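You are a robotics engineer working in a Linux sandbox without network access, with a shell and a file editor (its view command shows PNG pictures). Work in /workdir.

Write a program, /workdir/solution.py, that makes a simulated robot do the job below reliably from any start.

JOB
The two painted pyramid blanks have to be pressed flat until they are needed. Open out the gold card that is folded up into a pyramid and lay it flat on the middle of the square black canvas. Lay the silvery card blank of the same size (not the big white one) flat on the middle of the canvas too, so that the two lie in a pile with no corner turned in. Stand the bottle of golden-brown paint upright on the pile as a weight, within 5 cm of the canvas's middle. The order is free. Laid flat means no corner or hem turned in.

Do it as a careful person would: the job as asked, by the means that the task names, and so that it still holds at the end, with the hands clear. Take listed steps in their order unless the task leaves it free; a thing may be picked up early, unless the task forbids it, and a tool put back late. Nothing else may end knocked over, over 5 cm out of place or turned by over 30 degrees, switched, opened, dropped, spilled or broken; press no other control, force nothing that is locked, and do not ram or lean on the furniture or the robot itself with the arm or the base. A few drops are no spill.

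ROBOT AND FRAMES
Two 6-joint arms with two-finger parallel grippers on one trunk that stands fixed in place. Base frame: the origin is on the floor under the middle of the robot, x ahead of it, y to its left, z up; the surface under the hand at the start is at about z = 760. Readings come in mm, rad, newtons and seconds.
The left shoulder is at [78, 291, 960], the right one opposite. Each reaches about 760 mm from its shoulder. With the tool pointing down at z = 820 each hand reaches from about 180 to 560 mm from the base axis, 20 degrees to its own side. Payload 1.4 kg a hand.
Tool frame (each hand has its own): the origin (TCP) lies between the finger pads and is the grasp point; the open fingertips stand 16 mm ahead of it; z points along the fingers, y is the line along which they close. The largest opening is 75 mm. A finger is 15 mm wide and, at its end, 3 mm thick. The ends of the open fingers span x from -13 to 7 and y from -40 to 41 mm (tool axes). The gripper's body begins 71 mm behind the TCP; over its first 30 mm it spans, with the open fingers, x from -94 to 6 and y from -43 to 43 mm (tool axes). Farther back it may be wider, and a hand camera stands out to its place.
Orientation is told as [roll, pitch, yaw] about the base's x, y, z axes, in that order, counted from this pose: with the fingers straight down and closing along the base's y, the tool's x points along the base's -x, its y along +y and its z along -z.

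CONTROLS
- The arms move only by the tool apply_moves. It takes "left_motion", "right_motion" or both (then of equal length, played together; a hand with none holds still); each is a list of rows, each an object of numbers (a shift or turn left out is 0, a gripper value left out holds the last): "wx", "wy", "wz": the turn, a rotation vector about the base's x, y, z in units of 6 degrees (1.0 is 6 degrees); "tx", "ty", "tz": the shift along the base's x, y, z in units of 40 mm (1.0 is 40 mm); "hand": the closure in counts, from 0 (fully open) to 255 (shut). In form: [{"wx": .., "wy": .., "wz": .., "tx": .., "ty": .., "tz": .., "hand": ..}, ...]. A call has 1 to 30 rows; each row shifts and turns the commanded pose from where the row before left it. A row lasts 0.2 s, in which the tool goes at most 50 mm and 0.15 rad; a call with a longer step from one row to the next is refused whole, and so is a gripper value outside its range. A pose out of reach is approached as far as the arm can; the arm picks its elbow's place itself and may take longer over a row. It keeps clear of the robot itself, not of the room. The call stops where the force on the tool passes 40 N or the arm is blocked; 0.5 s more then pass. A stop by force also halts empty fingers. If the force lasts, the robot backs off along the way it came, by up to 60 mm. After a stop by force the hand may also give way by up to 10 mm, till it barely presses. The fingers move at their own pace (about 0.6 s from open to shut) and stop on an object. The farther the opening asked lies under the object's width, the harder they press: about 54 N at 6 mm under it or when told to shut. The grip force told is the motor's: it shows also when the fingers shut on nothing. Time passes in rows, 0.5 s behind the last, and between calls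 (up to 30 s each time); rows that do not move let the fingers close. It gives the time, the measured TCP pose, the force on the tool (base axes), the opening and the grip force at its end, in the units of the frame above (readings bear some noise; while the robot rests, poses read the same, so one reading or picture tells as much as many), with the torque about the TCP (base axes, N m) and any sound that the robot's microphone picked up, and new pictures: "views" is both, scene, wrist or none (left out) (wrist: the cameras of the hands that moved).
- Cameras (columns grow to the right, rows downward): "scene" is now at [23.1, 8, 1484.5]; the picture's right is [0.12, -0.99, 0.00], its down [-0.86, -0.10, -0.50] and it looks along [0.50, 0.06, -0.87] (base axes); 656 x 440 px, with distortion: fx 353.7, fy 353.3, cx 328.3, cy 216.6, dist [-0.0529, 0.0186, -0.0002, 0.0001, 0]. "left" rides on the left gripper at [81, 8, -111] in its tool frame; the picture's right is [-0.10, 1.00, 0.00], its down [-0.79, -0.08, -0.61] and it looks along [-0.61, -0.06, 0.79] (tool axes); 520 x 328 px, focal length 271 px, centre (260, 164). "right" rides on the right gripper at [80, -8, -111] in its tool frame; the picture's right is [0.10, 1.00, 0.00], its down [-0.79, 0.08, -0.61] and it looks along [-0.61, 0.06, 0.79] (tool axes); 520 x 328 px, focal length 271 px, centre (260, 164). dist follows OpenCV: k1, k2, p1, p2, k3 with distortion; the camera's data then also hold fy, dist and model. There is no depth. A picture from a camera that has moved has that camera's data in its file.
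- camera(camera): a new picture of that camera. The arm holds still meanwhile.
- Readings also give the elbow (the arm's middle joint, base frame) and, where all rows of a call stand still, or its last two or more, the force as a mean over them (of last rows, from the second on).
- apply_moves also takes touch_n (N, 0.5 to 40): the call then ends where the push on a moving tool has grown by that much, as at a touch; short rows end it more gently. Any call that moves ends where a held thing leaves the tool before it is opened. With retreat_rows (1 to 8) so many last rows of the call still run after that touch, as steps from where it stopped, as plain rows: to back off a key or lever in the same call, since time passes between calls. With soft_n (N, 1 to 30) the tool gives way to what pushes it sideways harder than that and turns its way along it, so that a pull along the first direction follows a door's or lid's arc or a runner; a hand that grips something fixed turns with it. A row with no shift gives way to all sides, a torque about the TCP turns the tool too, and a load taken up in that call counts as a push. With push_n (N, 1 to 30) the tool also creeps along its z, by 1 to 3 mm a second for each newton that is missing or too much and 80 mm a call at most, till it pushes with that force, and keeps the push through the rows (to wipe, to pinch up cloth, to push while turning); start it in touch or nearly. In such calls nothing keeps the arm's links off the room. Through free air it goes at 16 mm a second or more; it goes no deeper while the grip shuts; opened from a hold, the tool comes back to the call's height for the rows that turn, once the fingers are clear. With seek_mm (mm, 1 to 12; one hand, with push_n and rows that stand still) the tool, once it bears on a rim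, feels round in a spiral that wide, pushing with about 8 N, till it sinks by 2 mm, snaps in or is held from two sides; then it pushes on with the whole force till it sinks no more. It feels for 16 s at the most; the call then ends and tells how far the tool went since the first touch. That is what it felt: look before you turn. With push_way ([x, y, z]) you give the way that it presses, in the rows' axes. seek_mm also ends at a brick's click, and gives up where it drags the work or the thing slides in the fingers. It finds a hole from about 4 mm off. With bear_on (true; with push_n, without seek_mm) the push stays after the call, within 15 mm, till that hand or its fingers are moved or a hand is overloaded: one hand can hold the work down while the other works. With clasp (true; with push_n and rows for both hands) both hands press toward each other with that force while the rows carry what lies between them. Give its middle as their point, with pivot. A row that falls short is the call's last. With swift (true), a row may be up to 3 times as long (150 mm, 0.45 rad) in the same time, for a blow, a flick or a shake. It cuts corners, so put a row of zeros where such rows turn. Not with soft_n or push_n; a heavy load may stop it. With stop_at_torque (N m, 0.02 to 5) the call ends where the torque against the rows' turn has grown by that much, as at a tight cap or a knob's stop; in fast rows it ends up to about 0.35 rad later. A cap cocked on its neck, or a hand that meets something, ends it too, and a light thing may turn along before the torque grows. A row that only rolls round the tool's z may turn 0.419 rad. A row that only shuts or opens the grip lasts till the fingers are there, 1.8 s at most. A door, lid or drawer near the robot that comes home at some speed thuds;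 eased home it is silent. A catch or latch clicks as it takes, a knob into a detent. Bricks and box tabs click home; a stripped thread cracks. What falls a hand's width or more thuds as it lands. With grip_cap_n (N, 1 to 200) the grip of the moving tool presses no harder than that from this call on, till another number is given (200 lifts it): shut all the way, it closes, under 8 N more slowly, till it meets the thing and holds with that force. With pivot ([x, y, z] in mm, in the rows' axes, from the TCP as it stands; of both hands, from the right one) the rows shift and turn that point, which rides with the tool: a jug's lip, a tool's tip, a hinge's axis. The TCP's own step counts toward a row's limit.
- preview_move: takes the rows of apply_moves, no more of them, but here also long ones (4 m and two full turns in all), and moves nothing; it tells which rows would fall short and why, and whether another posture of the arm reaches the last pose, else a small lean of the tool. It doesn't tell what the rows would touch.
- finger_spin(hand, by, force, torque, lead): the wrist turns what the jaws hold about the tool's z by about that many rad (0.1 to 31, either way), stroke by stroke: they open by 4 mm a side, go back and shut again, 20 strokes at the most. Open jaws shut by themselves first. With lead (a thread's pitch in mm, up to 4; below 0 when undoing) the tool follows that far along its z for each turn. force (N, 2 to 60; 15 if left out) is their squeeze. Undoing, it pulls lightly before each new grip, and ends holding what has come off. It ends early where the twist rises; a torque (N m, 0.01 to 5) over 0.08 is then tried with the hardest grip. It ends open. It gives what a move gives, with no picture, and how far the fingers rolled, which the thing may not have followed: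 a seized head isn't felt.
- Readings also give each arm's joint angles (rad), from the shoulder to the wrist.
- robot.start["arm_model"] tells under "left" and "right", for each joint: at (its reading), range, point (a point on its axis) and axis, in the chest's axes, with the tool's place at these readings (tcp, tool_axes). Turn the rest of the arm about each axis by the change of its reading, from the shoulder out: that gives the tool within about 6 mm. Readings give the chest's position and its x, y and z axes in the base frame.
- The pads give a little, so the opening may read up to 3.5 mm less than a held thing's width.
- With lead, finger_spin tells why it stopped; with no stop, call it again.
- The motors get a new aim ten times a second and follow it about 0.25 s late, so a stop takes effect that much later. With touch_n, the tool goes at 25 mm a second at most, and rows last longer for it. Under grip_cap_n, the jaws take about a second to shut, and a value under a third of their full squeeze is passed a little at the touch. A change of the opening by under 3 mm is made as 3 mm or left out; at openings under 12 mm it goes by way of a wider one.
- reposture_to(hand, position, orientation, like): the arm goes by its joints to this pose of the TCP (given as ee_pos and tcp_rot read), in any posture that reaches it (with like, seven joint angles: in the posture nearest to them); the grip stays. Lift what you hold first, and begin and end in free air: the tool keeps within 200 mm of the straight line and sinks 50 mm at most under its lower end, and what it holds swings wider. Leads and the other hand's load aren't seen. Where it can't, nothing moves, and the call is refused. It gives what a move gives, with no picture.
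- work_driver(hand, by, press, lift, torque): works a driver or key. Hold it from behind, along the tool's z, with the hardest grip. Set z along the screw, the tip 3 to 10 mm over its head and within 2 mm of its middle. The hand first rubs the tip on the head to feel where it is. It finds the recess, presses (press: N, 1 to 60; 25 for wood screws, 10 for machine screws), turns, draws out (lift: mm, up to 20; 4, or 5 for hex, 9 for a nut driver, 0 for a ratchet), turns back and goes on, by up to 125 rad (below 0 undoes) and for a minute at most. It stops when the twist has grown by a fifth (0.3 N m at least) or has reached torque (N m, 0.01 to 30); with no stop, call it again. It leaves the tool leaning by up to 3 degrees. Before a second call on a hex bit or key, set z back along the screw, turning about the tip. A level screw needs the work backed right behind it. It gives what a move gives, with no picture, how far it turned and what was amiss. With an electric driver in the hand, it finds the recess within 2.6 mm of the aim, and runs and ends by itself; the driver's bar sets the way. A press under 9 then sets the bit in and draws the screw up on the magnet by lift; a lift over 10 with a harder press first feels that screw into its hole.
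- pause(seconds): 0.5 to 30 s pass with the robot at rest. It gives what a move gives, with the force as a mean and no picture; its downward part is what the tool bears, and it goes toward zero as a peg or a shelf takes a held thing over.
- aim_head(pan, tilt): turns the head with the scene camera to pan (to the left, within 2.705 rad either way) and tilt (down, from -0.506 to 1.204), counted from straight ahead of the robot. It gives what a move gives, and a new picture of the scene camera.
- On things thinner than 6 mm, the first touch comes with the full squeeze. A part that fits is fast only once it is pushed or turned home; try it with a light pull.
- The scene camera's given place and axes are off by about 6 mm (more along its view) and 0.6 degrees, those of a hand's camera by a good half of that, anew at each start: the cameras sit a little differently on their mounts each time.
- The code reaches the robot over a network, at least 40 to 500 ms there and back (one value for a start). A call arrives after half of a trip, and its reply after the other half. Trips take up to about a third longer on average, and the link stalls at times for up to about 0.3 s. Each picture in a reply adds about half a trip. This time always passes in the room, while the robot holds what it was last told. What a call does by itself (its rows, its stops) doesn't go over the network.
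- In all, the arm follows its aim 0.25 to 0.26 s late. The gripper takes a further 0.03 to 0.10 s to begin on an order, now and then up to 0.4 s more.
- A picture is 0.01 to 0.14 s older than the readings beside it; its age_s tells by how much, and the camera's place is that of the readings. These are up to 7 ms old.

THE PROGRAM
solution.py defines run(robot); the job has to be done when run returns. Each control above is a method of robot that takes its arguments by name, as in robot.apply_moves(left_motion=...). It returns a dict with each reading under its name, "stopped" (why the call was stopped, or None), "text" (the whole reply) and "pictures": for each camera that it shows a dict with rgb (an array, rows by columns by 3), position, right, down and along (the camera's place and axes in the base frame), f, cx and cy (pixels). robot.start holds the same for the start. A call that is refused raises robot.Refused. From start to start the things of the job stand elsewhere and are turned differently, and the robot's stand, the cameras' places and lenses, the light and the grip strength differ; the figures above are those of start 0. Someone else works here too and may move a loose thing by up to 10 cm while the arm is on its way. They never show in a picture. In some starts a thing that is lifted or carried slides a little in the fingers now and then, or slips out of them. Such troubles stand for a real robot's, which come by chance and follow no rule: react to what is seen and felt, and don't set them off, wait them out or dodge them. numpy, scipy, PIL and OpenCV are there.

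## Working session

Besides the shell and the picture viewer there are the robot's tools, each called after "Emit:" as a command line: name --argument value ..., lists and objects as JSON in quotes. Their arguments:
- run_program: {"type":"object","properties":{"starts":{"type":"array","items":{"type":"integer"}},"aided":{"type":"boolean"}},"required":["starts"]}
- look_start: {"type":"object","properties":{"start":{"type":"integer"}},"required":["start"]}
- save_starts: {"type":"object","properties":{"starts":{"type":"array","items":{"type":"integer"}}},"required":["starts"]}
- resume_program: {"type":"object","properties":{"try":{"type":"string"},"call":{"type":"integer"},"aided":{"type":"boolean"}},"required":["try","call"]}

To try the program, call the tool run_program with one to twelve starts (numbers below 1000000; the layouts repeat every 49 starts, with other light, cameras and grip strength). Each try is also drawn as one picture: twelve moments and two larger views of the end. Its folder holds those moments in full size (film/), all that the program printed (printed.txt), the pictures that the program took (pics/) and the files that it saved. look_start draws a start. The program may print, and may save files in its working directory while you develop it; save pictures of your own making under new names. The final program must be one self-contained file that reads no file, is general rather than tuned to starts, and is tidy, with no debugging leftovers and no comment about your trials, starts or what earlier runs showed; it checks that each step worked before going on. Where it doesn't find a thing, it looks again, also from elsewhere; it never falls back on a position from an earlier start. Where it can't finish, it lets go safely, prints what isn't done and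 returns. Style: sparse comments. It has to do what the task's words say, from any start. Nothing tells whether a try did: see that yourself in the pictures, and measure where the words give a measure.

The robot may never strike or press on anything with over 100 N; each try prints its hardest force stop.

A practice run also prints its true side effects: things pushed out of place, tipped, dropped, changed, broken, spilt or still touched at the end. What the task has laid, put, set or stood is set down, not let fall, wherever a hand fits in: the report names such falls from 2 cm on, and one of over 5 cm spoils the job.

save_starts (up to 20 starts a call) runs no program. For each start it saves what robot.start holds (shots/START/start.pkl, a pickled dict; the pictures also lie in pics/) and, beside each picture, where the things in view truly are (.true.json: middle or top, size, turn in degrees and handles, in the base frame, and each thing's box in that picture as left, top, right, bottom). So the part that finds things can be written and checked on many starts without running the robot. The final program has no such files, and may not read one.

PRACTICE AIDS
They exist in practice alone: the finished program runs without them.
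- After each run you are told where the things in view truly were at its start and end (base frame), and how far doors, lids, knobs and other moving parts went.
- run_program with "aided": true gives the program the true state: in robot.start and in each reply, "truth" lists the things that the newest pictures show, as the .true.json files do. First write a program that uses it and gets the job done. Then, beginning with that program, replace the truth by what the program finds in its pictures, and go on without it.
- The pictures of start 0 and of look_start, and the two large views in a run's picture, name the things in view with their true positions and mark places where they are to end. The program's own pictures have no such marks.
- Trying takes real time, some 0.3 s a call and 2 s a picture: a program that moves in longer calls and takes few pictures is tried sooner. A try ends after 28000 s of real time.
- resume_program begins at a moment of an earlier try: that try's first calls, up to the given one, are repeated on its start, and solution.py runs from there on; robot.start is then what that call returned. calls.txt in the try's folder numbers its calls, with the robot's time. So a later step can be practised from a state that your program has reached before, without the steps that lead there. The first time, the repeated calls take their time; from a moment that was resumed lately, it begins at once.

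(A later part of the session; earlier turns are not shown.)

Emit:
run_program --starts '[147,148,149,150,151,152,153,154,155,156]'

```text
start 147: the program ran to its end; ended at 193 s after 109 calls; force stops 0; side effects: none; picture: runs/054_start147/film.png
truly, at the start (base frame, mm): folded gold pyramid middle [726.0, 142.0, 792.0], its own corners [[603.0, 150.0, 767.0], [603.0, 141.0, 767.0], [789.0, 32.0, 762.0], [795.0, 248.0, 762.0]], 73% lying open; middle of the canvas top [343.0, 19.0, 775.0], turned -5.0 degrees; top silver blank middle [672.0, 139.0, 764.0], its own corners [[774.0, 1.0, 764.0], [828.0, 210.0, 761.0], [615.0, 263.0, 767.0], [558.0, 59.0, 766.0]], 100% lying open; gold paint bottle middle [597.0, -277.0, 807.0], turned 134.0 degrees; black canvas panel middle [343.0, 19.0, 768.0], turned -5.0 degrees; gold paint cap middle [597.0, -277.0, 849.0], turned 134.0 degrees; dial middle [290.0, -470.0, 808.0], turned to 0.0 degrees (shut 0.0, open 355.0); kitchen timer middle [290.0, -470.0, 777.0], turned 100.0 degrees
truly, at the end (base frame, mm): folded gold pyramid middle [340.0, 23.0, 777.0], its own corners [[195.0, -62.0, 776.0], [398.0, -135.0, 778.0], [471.0, 68.0, 781.0], [268.0, 141.0, 781.0]], 100% lying open; middle of the canvas top [343.0, 19.0, 775.0], turned -5.0 degrees; top silver blank middle [323.0, 10.0, 777.0], its own corners [[494.0, 19.0, 777.0], [349.0, 180.0, 778.0], [187.0, 31.0, 779.0], [327.0, -130.0, 780.0]], 100% lying open; gold paint bottle middle [327.0, 25.0, 824.0], turned -180.0 degrees; small spray bottle trigger middle [320.0, -649.0, 940.0], turned to -0.0 degrees (shut 0.0, open 20.0); dial middle [290.0, -470.0, 808.0], turned to 0.0 degrees (shut 0.0, open 355.0); small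 spray bottle middle [310.0, -620.0, 872.0], turned 110.0 degrees; kitchen timer middle [290.0, -470.0, 777.0], turned 100.0 degrees; brush rinsing jar middle [450.0, -500.0, 807.0], turned 90.0 degrees; sponge middle [550.0, -610.0, 775.0]; big white pyramid blank middle [564.0, 436.0, 761.0], its own corners [[426.0, 594.0, 762.0], [361.0, 334.0, 761.0], [656.0, 286.0, 764.0], [698.0, 545.0, 765.0]], 100% lying open; dish of gold paint middle [590.0, -380.0, 774.0], turned 90.0 degrees
truly, parts that move: dial turns from 0 (shut) to 355 (open) degrees: 0 at the start, 0 to 0 on the way, 0 at the end; small spray bottle trigger turns from 0 (shut) to 20 (open) degrees: -0 at the start, -0 to -0 on the way, -0 at the end
Done.

start 148: the program ran to its end; ended at 204 s after 128 calls; force stops 0; side effects: none; picture: runs/054_start148/film.png
truly, at the start (base frame, mm): folded gold pyramid middle [726.0, 142.0, 792.0], its own corners [[603.0, 150.0, 767.0], [603.0, 141.0, 767.0], [789.0, 32.0, 762.0], [795.0, 248.0, 762.0]], 73% lying open; middle of the canvas top [378.0, 105.0, 775.0], turned -94.0 degrees; top silver blank middle [672.0, 139.0, 764.0], its own corners [[774.0, 1.0, 764.0], [828.0, 210.0, 761.0], [615.0, 264.0, 767.0], [558.0, 59.0, 766.0]], 100% lying open; gold paint bottle middle [594.0, -261.0, 807.0], turned -169.0 degrees; black canvas panel middle [378.0, 105.0, 768.0], turned -94.0 degrees; gold paint cap middle [594.0, -261.0, 849.0], turned -169.0 degrees; dial middle [290.0, -470.0, 808.0], turned to 0.0 degrees (shut 0.0, open 355.0); kitchen timer middle [290.0, -470.0, 777.0], turned 100.0 degrees
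truly, at the end (base frame, mm): folded gold pyramid middle [382.0, 110.0, 777.0], its own corners [[215.0, 124.0, 778.0], [339.0, -53.0, 779.0], [515.0, 71.0, 781.0], [392.0, 247.0, 782.0]], 100% lying open; middle of the canvas top [378.0, 105.0, 775.0], turned -94.0 degrees; top silver blank middle [372.0, 106.0, 776.0], its own corners [[537.0, 59.0, 777.0], [451.0, 258.0, 777.0], [250.0, 169.0, 778.0], [330.0, -28.0, 779.0]], 100% lying open; gold paint bottle middle [375.0, 93.0, 824.0], turned -121.0 degrees; small spray bottle trigger middle [321.0, -649.0, 940.0], turned to -0.0 degrees (shut 0.0, open 20.0); dial middle [290.0, -470.0, 808.0], turned to 0.0 degrees (shut 0.0, open 355.0); small spray bottle middle [310.0, -620.0, 872.0], turned 110.0 degrees; kitchen timer middle [290.0, -470.0, 777.0], turned 100.0 degrees; brush rinsing jar middle [450.0, -500.0, 807.0], turned 90.0 degrees; big white pyramid blank middle [564.0, 436.0, 761.0], its own corners [[425.0, 594.0, 762.0], [361.0, 334.0, 761.0], [656.0, 286.0, 764.0], [698.0, 545.0, 765.0]], 100% lying open; gold paint cap middle [375.0, 93.0, 866.0], turned -121.0 degrees; sponge middle [550.0, -610.0, 775.0]; dish of gold paint middle [590.0, -380.0, 774.0], turned 90.0 degrees
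truly, parts that move: dial turns from 0 (shut) to 355 (open) degrees: 0 at the start, 0 to 0 on the way, 0 at the end; small spray bottle trigger turns from 0 (shut) to 20 (open) degrees: -0 at the start, -0 to -0 on the way, -0 at the end
Done.

start 149: the program ran to its end; ended at 227 s after 122 calls; force stops 0; side effects: none; picture: runs/054_start149/film.png
truly, at the start (base frame, mm): folded gold pyramid middle [726.0, 192.0, 792.0], its own corners [[603.0, 200.0, 767.0], [603.0, 191.0, 767.0], [789.0, 82.0, 762.0], [795.0, 298.0, 762.0]], 73% lying open; middle of the canvas top [381.0, 165.0, 775.0], turned -99.0 degrees; top silver blank middle [672.0, 189.0, 764.0], its own corners [[774.0, 51.0, 764.0], [828.0, 260.0, 761.0], [615.0, 314.0, 767.0], [558.0, 109.0, 766.0]], 100% lying open; gold paint bottle middle [715.0, -106.0, 807.0], turned -68.0 degrees; black canvas panel middle [381.0, 165.0, 768.0], turned -99.0 degrees; dial middle [290.0, -420.0, 808.0], turned to 0.0 degrees (shut 0.0, open 355.0); big white pyramid blank middle [564.0, 486.0, 761.0], its own corners [[425.0, 644.0, 762.0], [361.0, 384.0, 761.0], [656.0, 336.0, 764.0], [698.0, 595.0, 765.0]], 100% lying open; kitchen timer middle [290.0, -420.0, 777.0], turned 100.0 degrees
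truly, at the end (base frame, mm): folded gold pyramid middle [389.0, 174.0, 778.0], its own corners [[225.0, 209.0, 779.0], [326.0, 18.0, 780.0], [516.0, 119.0, 782.0], [416.0, 310.0, 781.0]], 100% lying open; middle of the canvas top [381.0, 165.0, 775.0], turned -99.0 degrees; top silver blank middle [382.0, 165.0, 776.0], its own corners [[545.0, 113.0, 777.0], [467.0, 315.0, 777.0], [263.0, 233.0, 778.0], [336.0, 33.0, 779.0]], 100% lying open; gold paint bottle middle [365.0, 164.0, 824.0], turned -28.0 degrees; small spray bottle middle [310.0, -570.0, 872.0], turned 110.0 degrees; dial middle [290.0, -420.0, 808.0], turned to 0.0 degrees (shut 0.0, open 355.0); kitchen timer middle [290.0, -420.0, 777.0], turned 100.0 degrees; brush rinsing jar middle [450.0, -450.0, 807.0], turned 90.0 degrees; gold paint cap middle [365.0, 164.0, 866.0], turned -28.0 degrees; sponge middle [550.0, -560.0, 775.0]; big white pyramid blank middle [564.0, 486.0, 761.0], its own corners [[425.0, 644.0, 762.0], [361.0, 384.0, 761.0], [656.0, 336.0, 764.0], [698.0, 595.0, 765.0]], 100% lying open; black canvas panel middle [381.0, 165.0, 768.0], turned -99.0 degrees
truly, parts that move: dial turns from 0 (shut) to 355 (open) degrees: 0 at the start, 0 to 0 on the way, 0 at the end
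Done.

start 150: the program ran to its end; ended at 211 s after 122 calls; force stops 0; side effects: none; picture: runs/054_start150/film.png
truly, at the start (base frame, mm): folded gold pyramid middle [726.0, 92.0, 792.0], its own corners [[603.0, 100.0, 767.0], [603.0, 91.0, 767.0], [789.0, -18.0, 762.0], [795.0, 198.0, 762.0]], 73% lying open; middle of the canvas top [353.0, 15.0, 775.0], turned 13.0 degrees; top silver blank middle [672.0, 89.0, 764.0], its own corners [[774.0, -49.0, 764.0], [828.0, 160.0, 761.0], [615.0, 214.0, 767.0], [558.0, 9.0, 766.0]], 100% lying open; gold paint bottle middle [692.0, -254.0, 807.0], turned -77.0 degrees; black canvas panel middle [353.0, 15.0, 768.0], turned 13.0 degrees; gold paint cap middle [692.0, -254.0, 849.0], turned -77.0 degrees; big white pyramid blank middle [564.0, 386.0, 761.0], its own corners [[425.0, 544.0, 762.0], [361.0, 284.0, 761.0], [656.0, 236.0, 764.0], [698.0, 495.0, 765.0]], 100% lying open
truly, at the end (base frame, mm): folded gold pyramid middle [364.0, 22.0, 777.0], its own corners [[196.0, 16.0, 778.0], [340.0, -144.0, 779.0], [500.0, 0.0, 782.0], [356.0, 160.0, 781.0]], 100% lying open; middle of the canvas top [353.0, 15.0, 775.0], turned 13.0 degrees; top silver blank middle [355.0, 16.0, 776.0], its own corners [[524.0, -10.0, 777.0], [415.0, 177.0, 778.0], [227.0, 64.0, 778.0], [330.0, -122.0, 779.0]], 100% lying open; gold paint bottle middle [346.0, 19.0, 824.0], turned -34.0 degrees; dial middle [290.0, -520.0, 808.0], turned to 0.0 degrees (shut 0.0, open 355.0); kitchen timer middle [290.0, -520.0, 777.0], turned 100.0 degrees; small spray bottle middle [310.0, -670.0, 872.0], turned 110.0 degrees; brush rinsing jar middle [450.0, -550.0, 807.0], turned 90.0 degrees; big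 white pyramid blank middle [564.0, 386.0, 761.0], its own corners [[425.0, 544.0, 762.0], [361.0, 284.0, 761.0], [656.0, 236.0, 764.0], [698.0, 495.0, 765.0]], 100% lying open; dish of white glue middle [515.0, 675.0, 774.0], turned 90.0 degrees; dish of gold paint middle [590.0, -430.0, 774.0], turned 90.0 degrees; sponge middle [550.0, -660.0, 775.0]
truly, parts that move: dial turns from 0 (shut) to 355 (open) degrees: 0 at the start, 0 to 0 on the way, 0 at the end
Done.

start 151: the program ran to its end; ended at 327 s after 147 calls; force stops 0; side effects: none; picture: runs/054_start151/film.png
truly, at the start (base frame, mm): folded gold pyramid middle [676.0, 92.0, 792.0], its own corners [[553.0, 100.0, 767.0], [553.0, 91.0, 767.0], [739.0, -18.0, 762.0], [745.0, 198.0, 762.0]], 73% lying open; middle of the canvas top [296.0, 1.0, 775.0], turned 78.0 degrees; top silver blank middle [622.0, 89.0, 764.0], its own corners [[724.0, -49.0, 764.0], [778.0, 160.0, 761.0], [565.0, 213.0, 767.0], [508.0, 9.0, 766.0]], 100% lying open; gold paint bottle middle [543.0, -156.0, 807.0], turned -41.0 degrees; black canvas panel middle [296.0, 1.0, 768.0], turned 78.0 degrees; gold paint cap middle [543.0, -156.0, 849.0], turned -41.0 degrees; big white pyramid blank middle [514.0, 386.0, 761.0], its own corners [[376.0, 544.0, 762.0], [311.0, 284.0, 761.0], [606.0, 236.0, 764.0], [648.0, 495.0, 765.0]], 100% lying open
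truly, at the end (base frame, mm): folded gold pyramid middle [281.0, 1.0, 778.0], its own corners [[151.0, -106.0, 776.0], [364.0, -145.0, 778.0], [402.0, 67.0, 780.0], [191.0, 106.0, 784.0]], 100% lying open; middle of the canvas top [296.0, 1.0, 775.0], turned 78.0 degrees; top silver blank middle [280.0, -6.0, 777.0], its own corners [[442.0, 51.0, 777.0], [257.0, 164.0, 778.0], [144.0, -24.0, 778.0], [323.0, -139.0, 779.0]], 100% lying open; gold paint bottle middle [298.0, -20.0, 824.0], turned 11.0 degrees; dial middle [240.0, -520.0, 808.0], turned to 0.0 degrees (shut 0.0, open 355.0); small spray bottle trigger middle [270.0, -699.0, 940.0], turned to -0.0 degrees (shut 0.0, open 20.0); kitchen timer middle [240.0, -520.0, 777.0], turned 100.0 degrees; small spray bottle middle [260.0, -670.0, 872.0], turned 110.0 degrees; brush rinsing jar middle [400.0, -550.0, 807.0], turned 90.0 degrees; dish of gold paint middle [540.0, -430.0, 774.0], turned 90.0 degrees; big white pyramid blank middle [514.0, 386.0, 761.0], its own corners [[376.0, 544.0, 762.0], [311.0, 284.0, 761.0], [606.0, 236.0, 764.0], [648.0, 495.0, 765.0]], 100% lying open; dish of white glue middle [465.0, 675.0, 774.0], turned 90.0 degrees; sponge middle [500.0, -660.0, 775.0]
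truly, parts that move: dial turns from 0 (shut) to 355 (open) degrees: 0 at the start, 0 to 0 on the way, 0 at the end; small spray bottle trigger turns from 0 (shut) to 20 (open) degrees: -0 at the start, -0 to -0 on the way, -0 at the end
Done.

start 152: the program ran to its end; ended at 232 s after 130 calls; force stops 0; side effects: none; picture: runs/054_start152/film.png
truly, at the start (base frame, mm): folded gold pyramid middle [726.0, 142.0, 789.0], its own corners [[602.0, 152.0, 762.0], [601.0, 139.0, 763.0], [789.0, 32.0, 760.0], [795.0, 248.0, 760.0]], 75% lying open; middle of the canvas top [415.0, 56.0, 775.0], turned -92.0 degrees; top silver blank middle [672.0, 139.0, 761.0], its own corners [[774.0, 1.0, 761.0], [828.0, 210.0, 760.0], [615.0, 264.0, 763.0], [557.0, 59.0, 763.0]], 100% lying open; gold paint bottle middle [667.0, -150.0, 807.0], turned 116.0 degrees; black canvas panel middle [415.0, 56.0, 768.0], turned -92.0 degrees; dial middle [290.0, -470.0, 808.0], turned to 0.0 degrees (shut 0.0, open 355.0); kitchen timer middle [290.0, -470.0, 777.0], turned 100.0 degrees
truly, at the end (base frame, mm): folded gold pyramid middle [423.0, 62.0, 777.0], its own corners [[257.0, 91.0, 777.0], [366.0, -96.0, 778.0], [552.0, 12.0, 782.0], [444.0, 198.0, 781.0]], 100% lying open; middle of the canvas top [415.0, 56.0, 775.0], turned -92.0 degrees; top silver blank middle [412.0, 58.0, 777.0], its own corners [[568.0, -13.0, 777.0], [513.0, 197.0, 778.0], [301.0, 139.0, 778.0], [351.0, -68.0, 779.0]], 100% lying open; gold paint bottle middle [409.0, 54.0, 824.0], turned 148.0 degrees; dial middle [290.0, -470.0, 808.0], turned to 0.0 degrees (shut 0.0, open 355.0); small spray bottle middle [310.0, -620.0, 872.0], turned 110.0 degrees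; kitchen timer middle [290.0, -470.0, 777.0], turned 100.0 degrees; brush rinsing jar middle [450.0, -500.0, 807.0], turned 90.0 degrees; big white pyramid blank middle [564.0, 436.0, 761.0], its own corners [[425.0, 594.0, 762.0], [361.0, 334.0, 761.0], [656.0, 286.0, 764.0], [698.0, 545.0, 765.0]], 100% lying open; sponge middle [550.0, -610.0, 775.0]; dish of gold paint middle [590.0, -380.0, 774.0], turned 90.0 degrees
truly, parts that move: dial turns from 0 (shut) to 355 (open) degrees: 0 at the start, 0 to 0 on the way, 0 at the end
Done.

start 153: the program ran to its end; ended at 202 s after 120 calls; force stops 0; side effects: none; picture: runs/054_start153/film.png
truly, at the start (base frame, mm): folded gold pyramid middle [726.0, 42.0, 792.0], its own corners [[603.0, 50.0, 767.0], [603.0, 41.0, 767.0], [789.0, -68.0, 762.0], [795.0, 148.0, 762.0]], 73% lying open; middle of the canvas top [327.0, 16.0, 775.0], turned 95.0 degrees; top silver blank middle [672.0, 39.0, 764.0], its own corners [[774.0, -99.0, 764.0], [828.0, 110.0, 761.0], [615.0, 164.0, 767.0], [558.0, -41.0, 766.0]], 100% lying open; gold paint bottle middle [647.0, -166.0, 807.0], turned 160.0 degrees; black canvas panel middle [327.0, 16.0, 768.0], turned 95.0 degrees; gold paint cap middle [647.0, -166.0, 849.0], turned 160.0 degrees; big white pyramid blank middle [564.0, 336.0, 761.0], its own corners [[425.0, 494.0, 762.0], [361.0, 234.0, 761.0], [656.0, 186.0, 764.0], [698.0, 445.0, 765.0]], 100% lying open
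truly, at the end (base frame, mm): folded gold pyramid middle [326.0, 17.0, 777.0], its own corners [[170.0, -44.0, 778.0], [359.0, -147.0, 779.0], [462.0, 42.0, 781.0], [273.0, 145.0, 781.0]], 100% lying open; middle of the canvas top [327.0, 16.0, 775.0], turned 95.0 degrees; top silver blank middle [315.0, 11.0, 776.0], its own corners [[484.0, 42.0, 777.0], [319.0, 183.0, 777.0], [178.0, 15.0, 778.0], [337.0, -127.0, 779.0]], 100% lying open; gold paint bottle middle [329.0, 8.0, 824.0], turned -163.0 degrees; dial middle [290.0, -570.0, 808.0], turned to 0.0 degrees (shut 0.0, open 355.0); kitchen timer middle [290.0, -570.0, 777.0], turned 100.0 degrees; small spray bottle middle [310.0, -720.0, 872.0], turned 110.0 degrees; brush rinsing jar middle [450.0, -600.0, 807.0], turned 90.0 degrees; dish of white glue middle [515.0, 625.0, 774.0], turned 90.0 degrees; dish of gold paint middle [590.0, -480.0, 774.0], turned 90.0 degrees; tape rail middle [405.0, 770.0, 785.0], turned 90.0 degrees; big white pyramid blank middle [564.0, 336.0, 761.0], its own corners [[425.0, 494.0, 762.0], [361.0, 234.0, 761.0], [656.0, 186.0, 764.0], [698.0, 445.0, 765.0]], 100% lying open
truly, parts that move: dial turns from 0 (shut) to 355 (open) degrees: 0 at the start, 0 to 0 on the way, 0 at the end
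Done.

start 154: the program ran to its end; ended at 209 s after 122 calls; force stops 0; side effects: none; picture: runs/054_start154/film.png
truly, at the start (base frame, mm): folded gold pyramid middle [676.0, 92.0, 792.0], its own corners [[553.0, 100.0, 767.0], [553.0, 91.0, 767.0], [739.0, -18.0, 762.0], [745.0, 198.0, 762.0]], 73% lying open; middle of the canvas top [285.0, 1.0, 775.0], turned -1.0 degrees; top silver blank middle [622.0, 89.0, 764.0], its own corners [[724.0, -49.0, 764.0], [778.0, 160.0, 761.0], [565.0, 214.0, 767.0], [508.0, 9.0, 766.0]], 100% lying open; gold paint bottle middle [703.0, -250.0, 807.0], turned -13.0 degrees; black canvas panel middle [285.0, 1.0, 768.0], turned -1.0 degrees; dial middle [240.0, -520.0, 808.0], turned to 0.0 degrees (shut 0.0, open 355.0); kitchen timer middle [240.0, -520.0, 777.0], turned 100.0 degrees; dish of gold paint middle [540.0, -430.0, 774.0], turned 90.0 degrees
truly, at the end (base frame, mm): folded gold pyramid middle [284.0, -5.0, 777.0], its own corners [[159.0, -118.0, 776.0], [373.0, -147.0, 778.0], [402.0, 66.0, 780.0], [189.0, 95.0, 782.0]], 100% lying open; middle of the canvas top [285.0, 1.0, 775.0], turned -1.0 degrees; top silver blank middle [276.0, -3.0, 777.0], its own corners [[430.0, 74.0, 777.0], [233.0, 163.0, 778.0], [144.0, -38.0, 778.0], [336.0, -130.0, 779.0]], 100% lying open; gold paint bottle middle [291.0, 0.0, 824.0], turned 50.0 degrees; dial middle [240.0, -520.0, 808.0], turned to 0.0 degrees (shut 0.0, open 355.0); kitchen timer middle [240.0, -520.0, 777.0], turned 100.0 degrees; small spray bottle middle [260.0, -670.0, 872.0], turned 110.0 degrees; brush rinsing jar middle [400.0, -550.0, 807.0], turned 90.0 degrees; dish of gold paint middle [540.0,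 -430.0, 774.0], turned 90.0 degrees; big white pyramid blank middle [514.0, 386.0, 761.0], its own corners [[375.0, 544.0, 762.0], [311.0, 284.0, 761.0], [606.0, 236.0, 764.0], [648.0, 495.0, 765.0]], 100% lying open; dish of white glue middle [465.0, 675.0, 774.0], turned 90.0 degrees; sponge middle [500.0, -660.0, 775.0]
truly, parts that move: dial turns from 0 (shut) to 355 (open) degrees: 0 at the start, 0 to 0 on the way, 0 at the end
Done.

start 155: the program ran to its end; ended at 208 s after 119 calls; force stops 0; side effects: none; picture: runs/054_start155/film.png
truly, at the start (base frame, mm): folded gold pyramid middle [676.0, 142.0, 792.0], its own corners [[553.0, 150.0, 767.0], [553.0, 141.0, 767.0], [739.0, 32.0, 762.0], [745.0, 248.0, 762.0]], 73% lying open; middle of the canvas top [303.0, 25.0, 775.0], turned -81.0 degrees; top silver blank middle [622.0, 139.0, 764.0], its own corners [[724.0, 1.0, 764.0], [778.0, 210.0, 761.0], [565.0, 264.0, 767.0], [508.0, 59.0, 766.0]], 100% lying open; gold paint bottle middle [622.0, -195.0, 807.0], turned 167.0 degrees; black canvas panel middle [303.0, 25.0, 768.0], turned -81.0 degrees; big white pyramid blank middle [514.0, 436.0, 761.0], its own corners [[375.0, 594.0, 762.0], [311.0, 334.0, 761.0], [606.0, 286.0, 764.0], [648.0, 545.0, 765.0]], 100% lying open; dial middle [240.0, -470.0, 808.0], turned to 0.0 degrees (shut 0.0, open 355.0); kitchen timer middle [240.0, -470.0, 777.0], turned 100.0 degrees
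truly, at the end (base frame, mm): folded gold pyramid middle [285.0, 20.0, 778.0], its own corners [[117.0, 34.0, 779.0], [242.0, -142.0, 778.0], [418.0, -18.0, 781.0], [293.0, 158.0, 782.0]], 100% lying open; middle of the canvas top [303.0, 25.0, 775.0], turned -81.0 degrees; top silver blank middle [283.0, 12.0, 776.0], its own corners [[453.0, 32.0, 778.0], [298.0, 183.0, 777.0], [146.0, 24.0, 779.0], [295.0, -127.0, 778.0]], 100% lying open; gold paint bottle middle [295.0, 1.0, 824.0], turned -148.0 degrees; small spray bottle trigger middle [271.0, -649.0, 940.0], turned to -0.0 degrees (shut 0.0, open 20.0); dial middle [240.0, -470.0, 808.0], turned to 0.0 degrees (shut 0.0, open 355.0); small spray bottle middle [260.0, -620.0, 872.0], turned 110.0 degrees; kitchen timer middle [240.0, -470.0, 777.0], turned 100.0 degrees; brush rinsing jar middle [400.0, -500.0, 807.0], turned 90.0 degrees; sponge middle [500.0, -610.0, 775.0]; big white pyramid blank middle [514.0, 436.0, 761.0], its own corners [[375.0, 594.0, 762.0], [311.0, 334.0, 761.0], [606.0, 286.0, 764.0], [648.0, 545.0, 765.0]], 100% lying open; dish of gold paint middle [540.0, -380.0, 774.0], turned 90.0 degrees; dish of white glue middle [465.0, 725.0, 774.0], turned 90.0 degrees
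truly, parts that move: dial turns from 0 (shut) to 355 (open) degrees: 0 at the start, 0 to 0 on the way, 0 at the end; small spray bottle trigger turns from 0 (shut) to 20 (open) degrees: -0 at the start, -0 to -0 on the way, -0 at the end
Done.

start 156: the program ran to its end; ended at 203 s after 119 calls; force stops 0; side effects: none; picture: runs/054_start156/film.png
truly, at the start (base frame, mm): folded gold pyramid middle [726.0, 92.0, 792.0], its own corners [[603.0, 100.0, 767.0], [603.0, 91.0, 767.0], [789.0, -18.0, 762.0], [795.0, 198.0, 762.0]], 73% lying open; middle of the canvas top [362.0, -93.0, 775.0], turned -147.0 degrees; top silver blank middle [672.0, 89.0, 764.0], its own corners [[774.0, -49.0, 764.0], [828.0, 160.0, 761.0], [615.0, 213.0, 767.0], [558.0, 9.0, 766.0]], 100% lying open; gold paint bottle middle [681.0, -335.0, 807.0], turned -103.0 degrees; black canvas panel middle [362.0, -93.0, 768.0], turned -147.0 degrees; dial middle [290.0, -520.0, 808.0], turned to 0.0 degrees (shut 0.0, open 355.0); kitchen timer middle [290.0, -520.0, 777.0], turned 100.0 degrees
truly, at the end (base frame, mm): folded gold pyramid middle [366.0, -95.0, 777.0], its own corners [[199.0, -107.0, 778.0], [349.0, -262.0, 778.0], [503.0, -112.0, 782.0], [354.0, 42.0, 781.0]], 100% lying open; middle of the canvas top [362.0, -93.0, 775.0], turned -147.0 degrees; top silver blank middle [352.0, -100.0, 777.0], its own corners [[520.0, -132.0, 777.0], [417.0, 59.0, 778.0], [225.0, -47.0, 779.0], [323.0, -237.0, 779.0]], 100% lying open; gold paint bottle middle [355.0, -86.0, 824.0], turned -50.0 degrees; dial middle [290.0, -520.0, 808.0], turned to 0.0 degrees (shut 0.0, open 355.0); kitchen timer middle [290.0, -520.0, 777.0], turned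 100.0 degrees; small spray bottle middle [310.0, -670.0, 872.0], turned 110.0 degrees; brush rinsing jar middle [450.0, -550.0, 807.0], turned 90.0 degrees; big white pyramid blank middle [564.0, 386.0, 761.0], its own corners [[426.0, 544.0, 762.0], [361.0, 284.0, 761.0], [656.0, 236.0, 764.0], [698.0, 495.0, 765.0]], 100% lying open; dish of gold paint middle [590.0, -430.0, 774.0], turned 90.0 degrees; gold paint cap middle [355.0, -86.0, 866.0], turned -50.0 degrees; dish of white glue middle [515.0, 675.0, 774.0], turned 90.0 degrees; sponge middle [550.0, -660.0, 775.0]
truly, parts that move: dial turns from 0 (shut) to 355 (open) degrees: 0 at the start, 0 to 0 on the way, 0 at the end
Done.
```

```bash
cd /workdir && cp -r src src_v9 && cp solution.py /workdir/view/final_v9.py; ls runs/054_start147 runs/054_start147/film; cat runs/054_start151/printed.txt
```

```text
runs/054_start147:
calls.txt
film
film.png
pics
printed.txt
solution.py

runs/054_start147/film:
00_0s.png
01_20s.png
02_44s.png
03_58s.png
04_75s.png
05_82s.png
06_103s.png
07_115s.png
08_139s.png
09_147s.png
10_191s.png
11_193s.png
Done.
```

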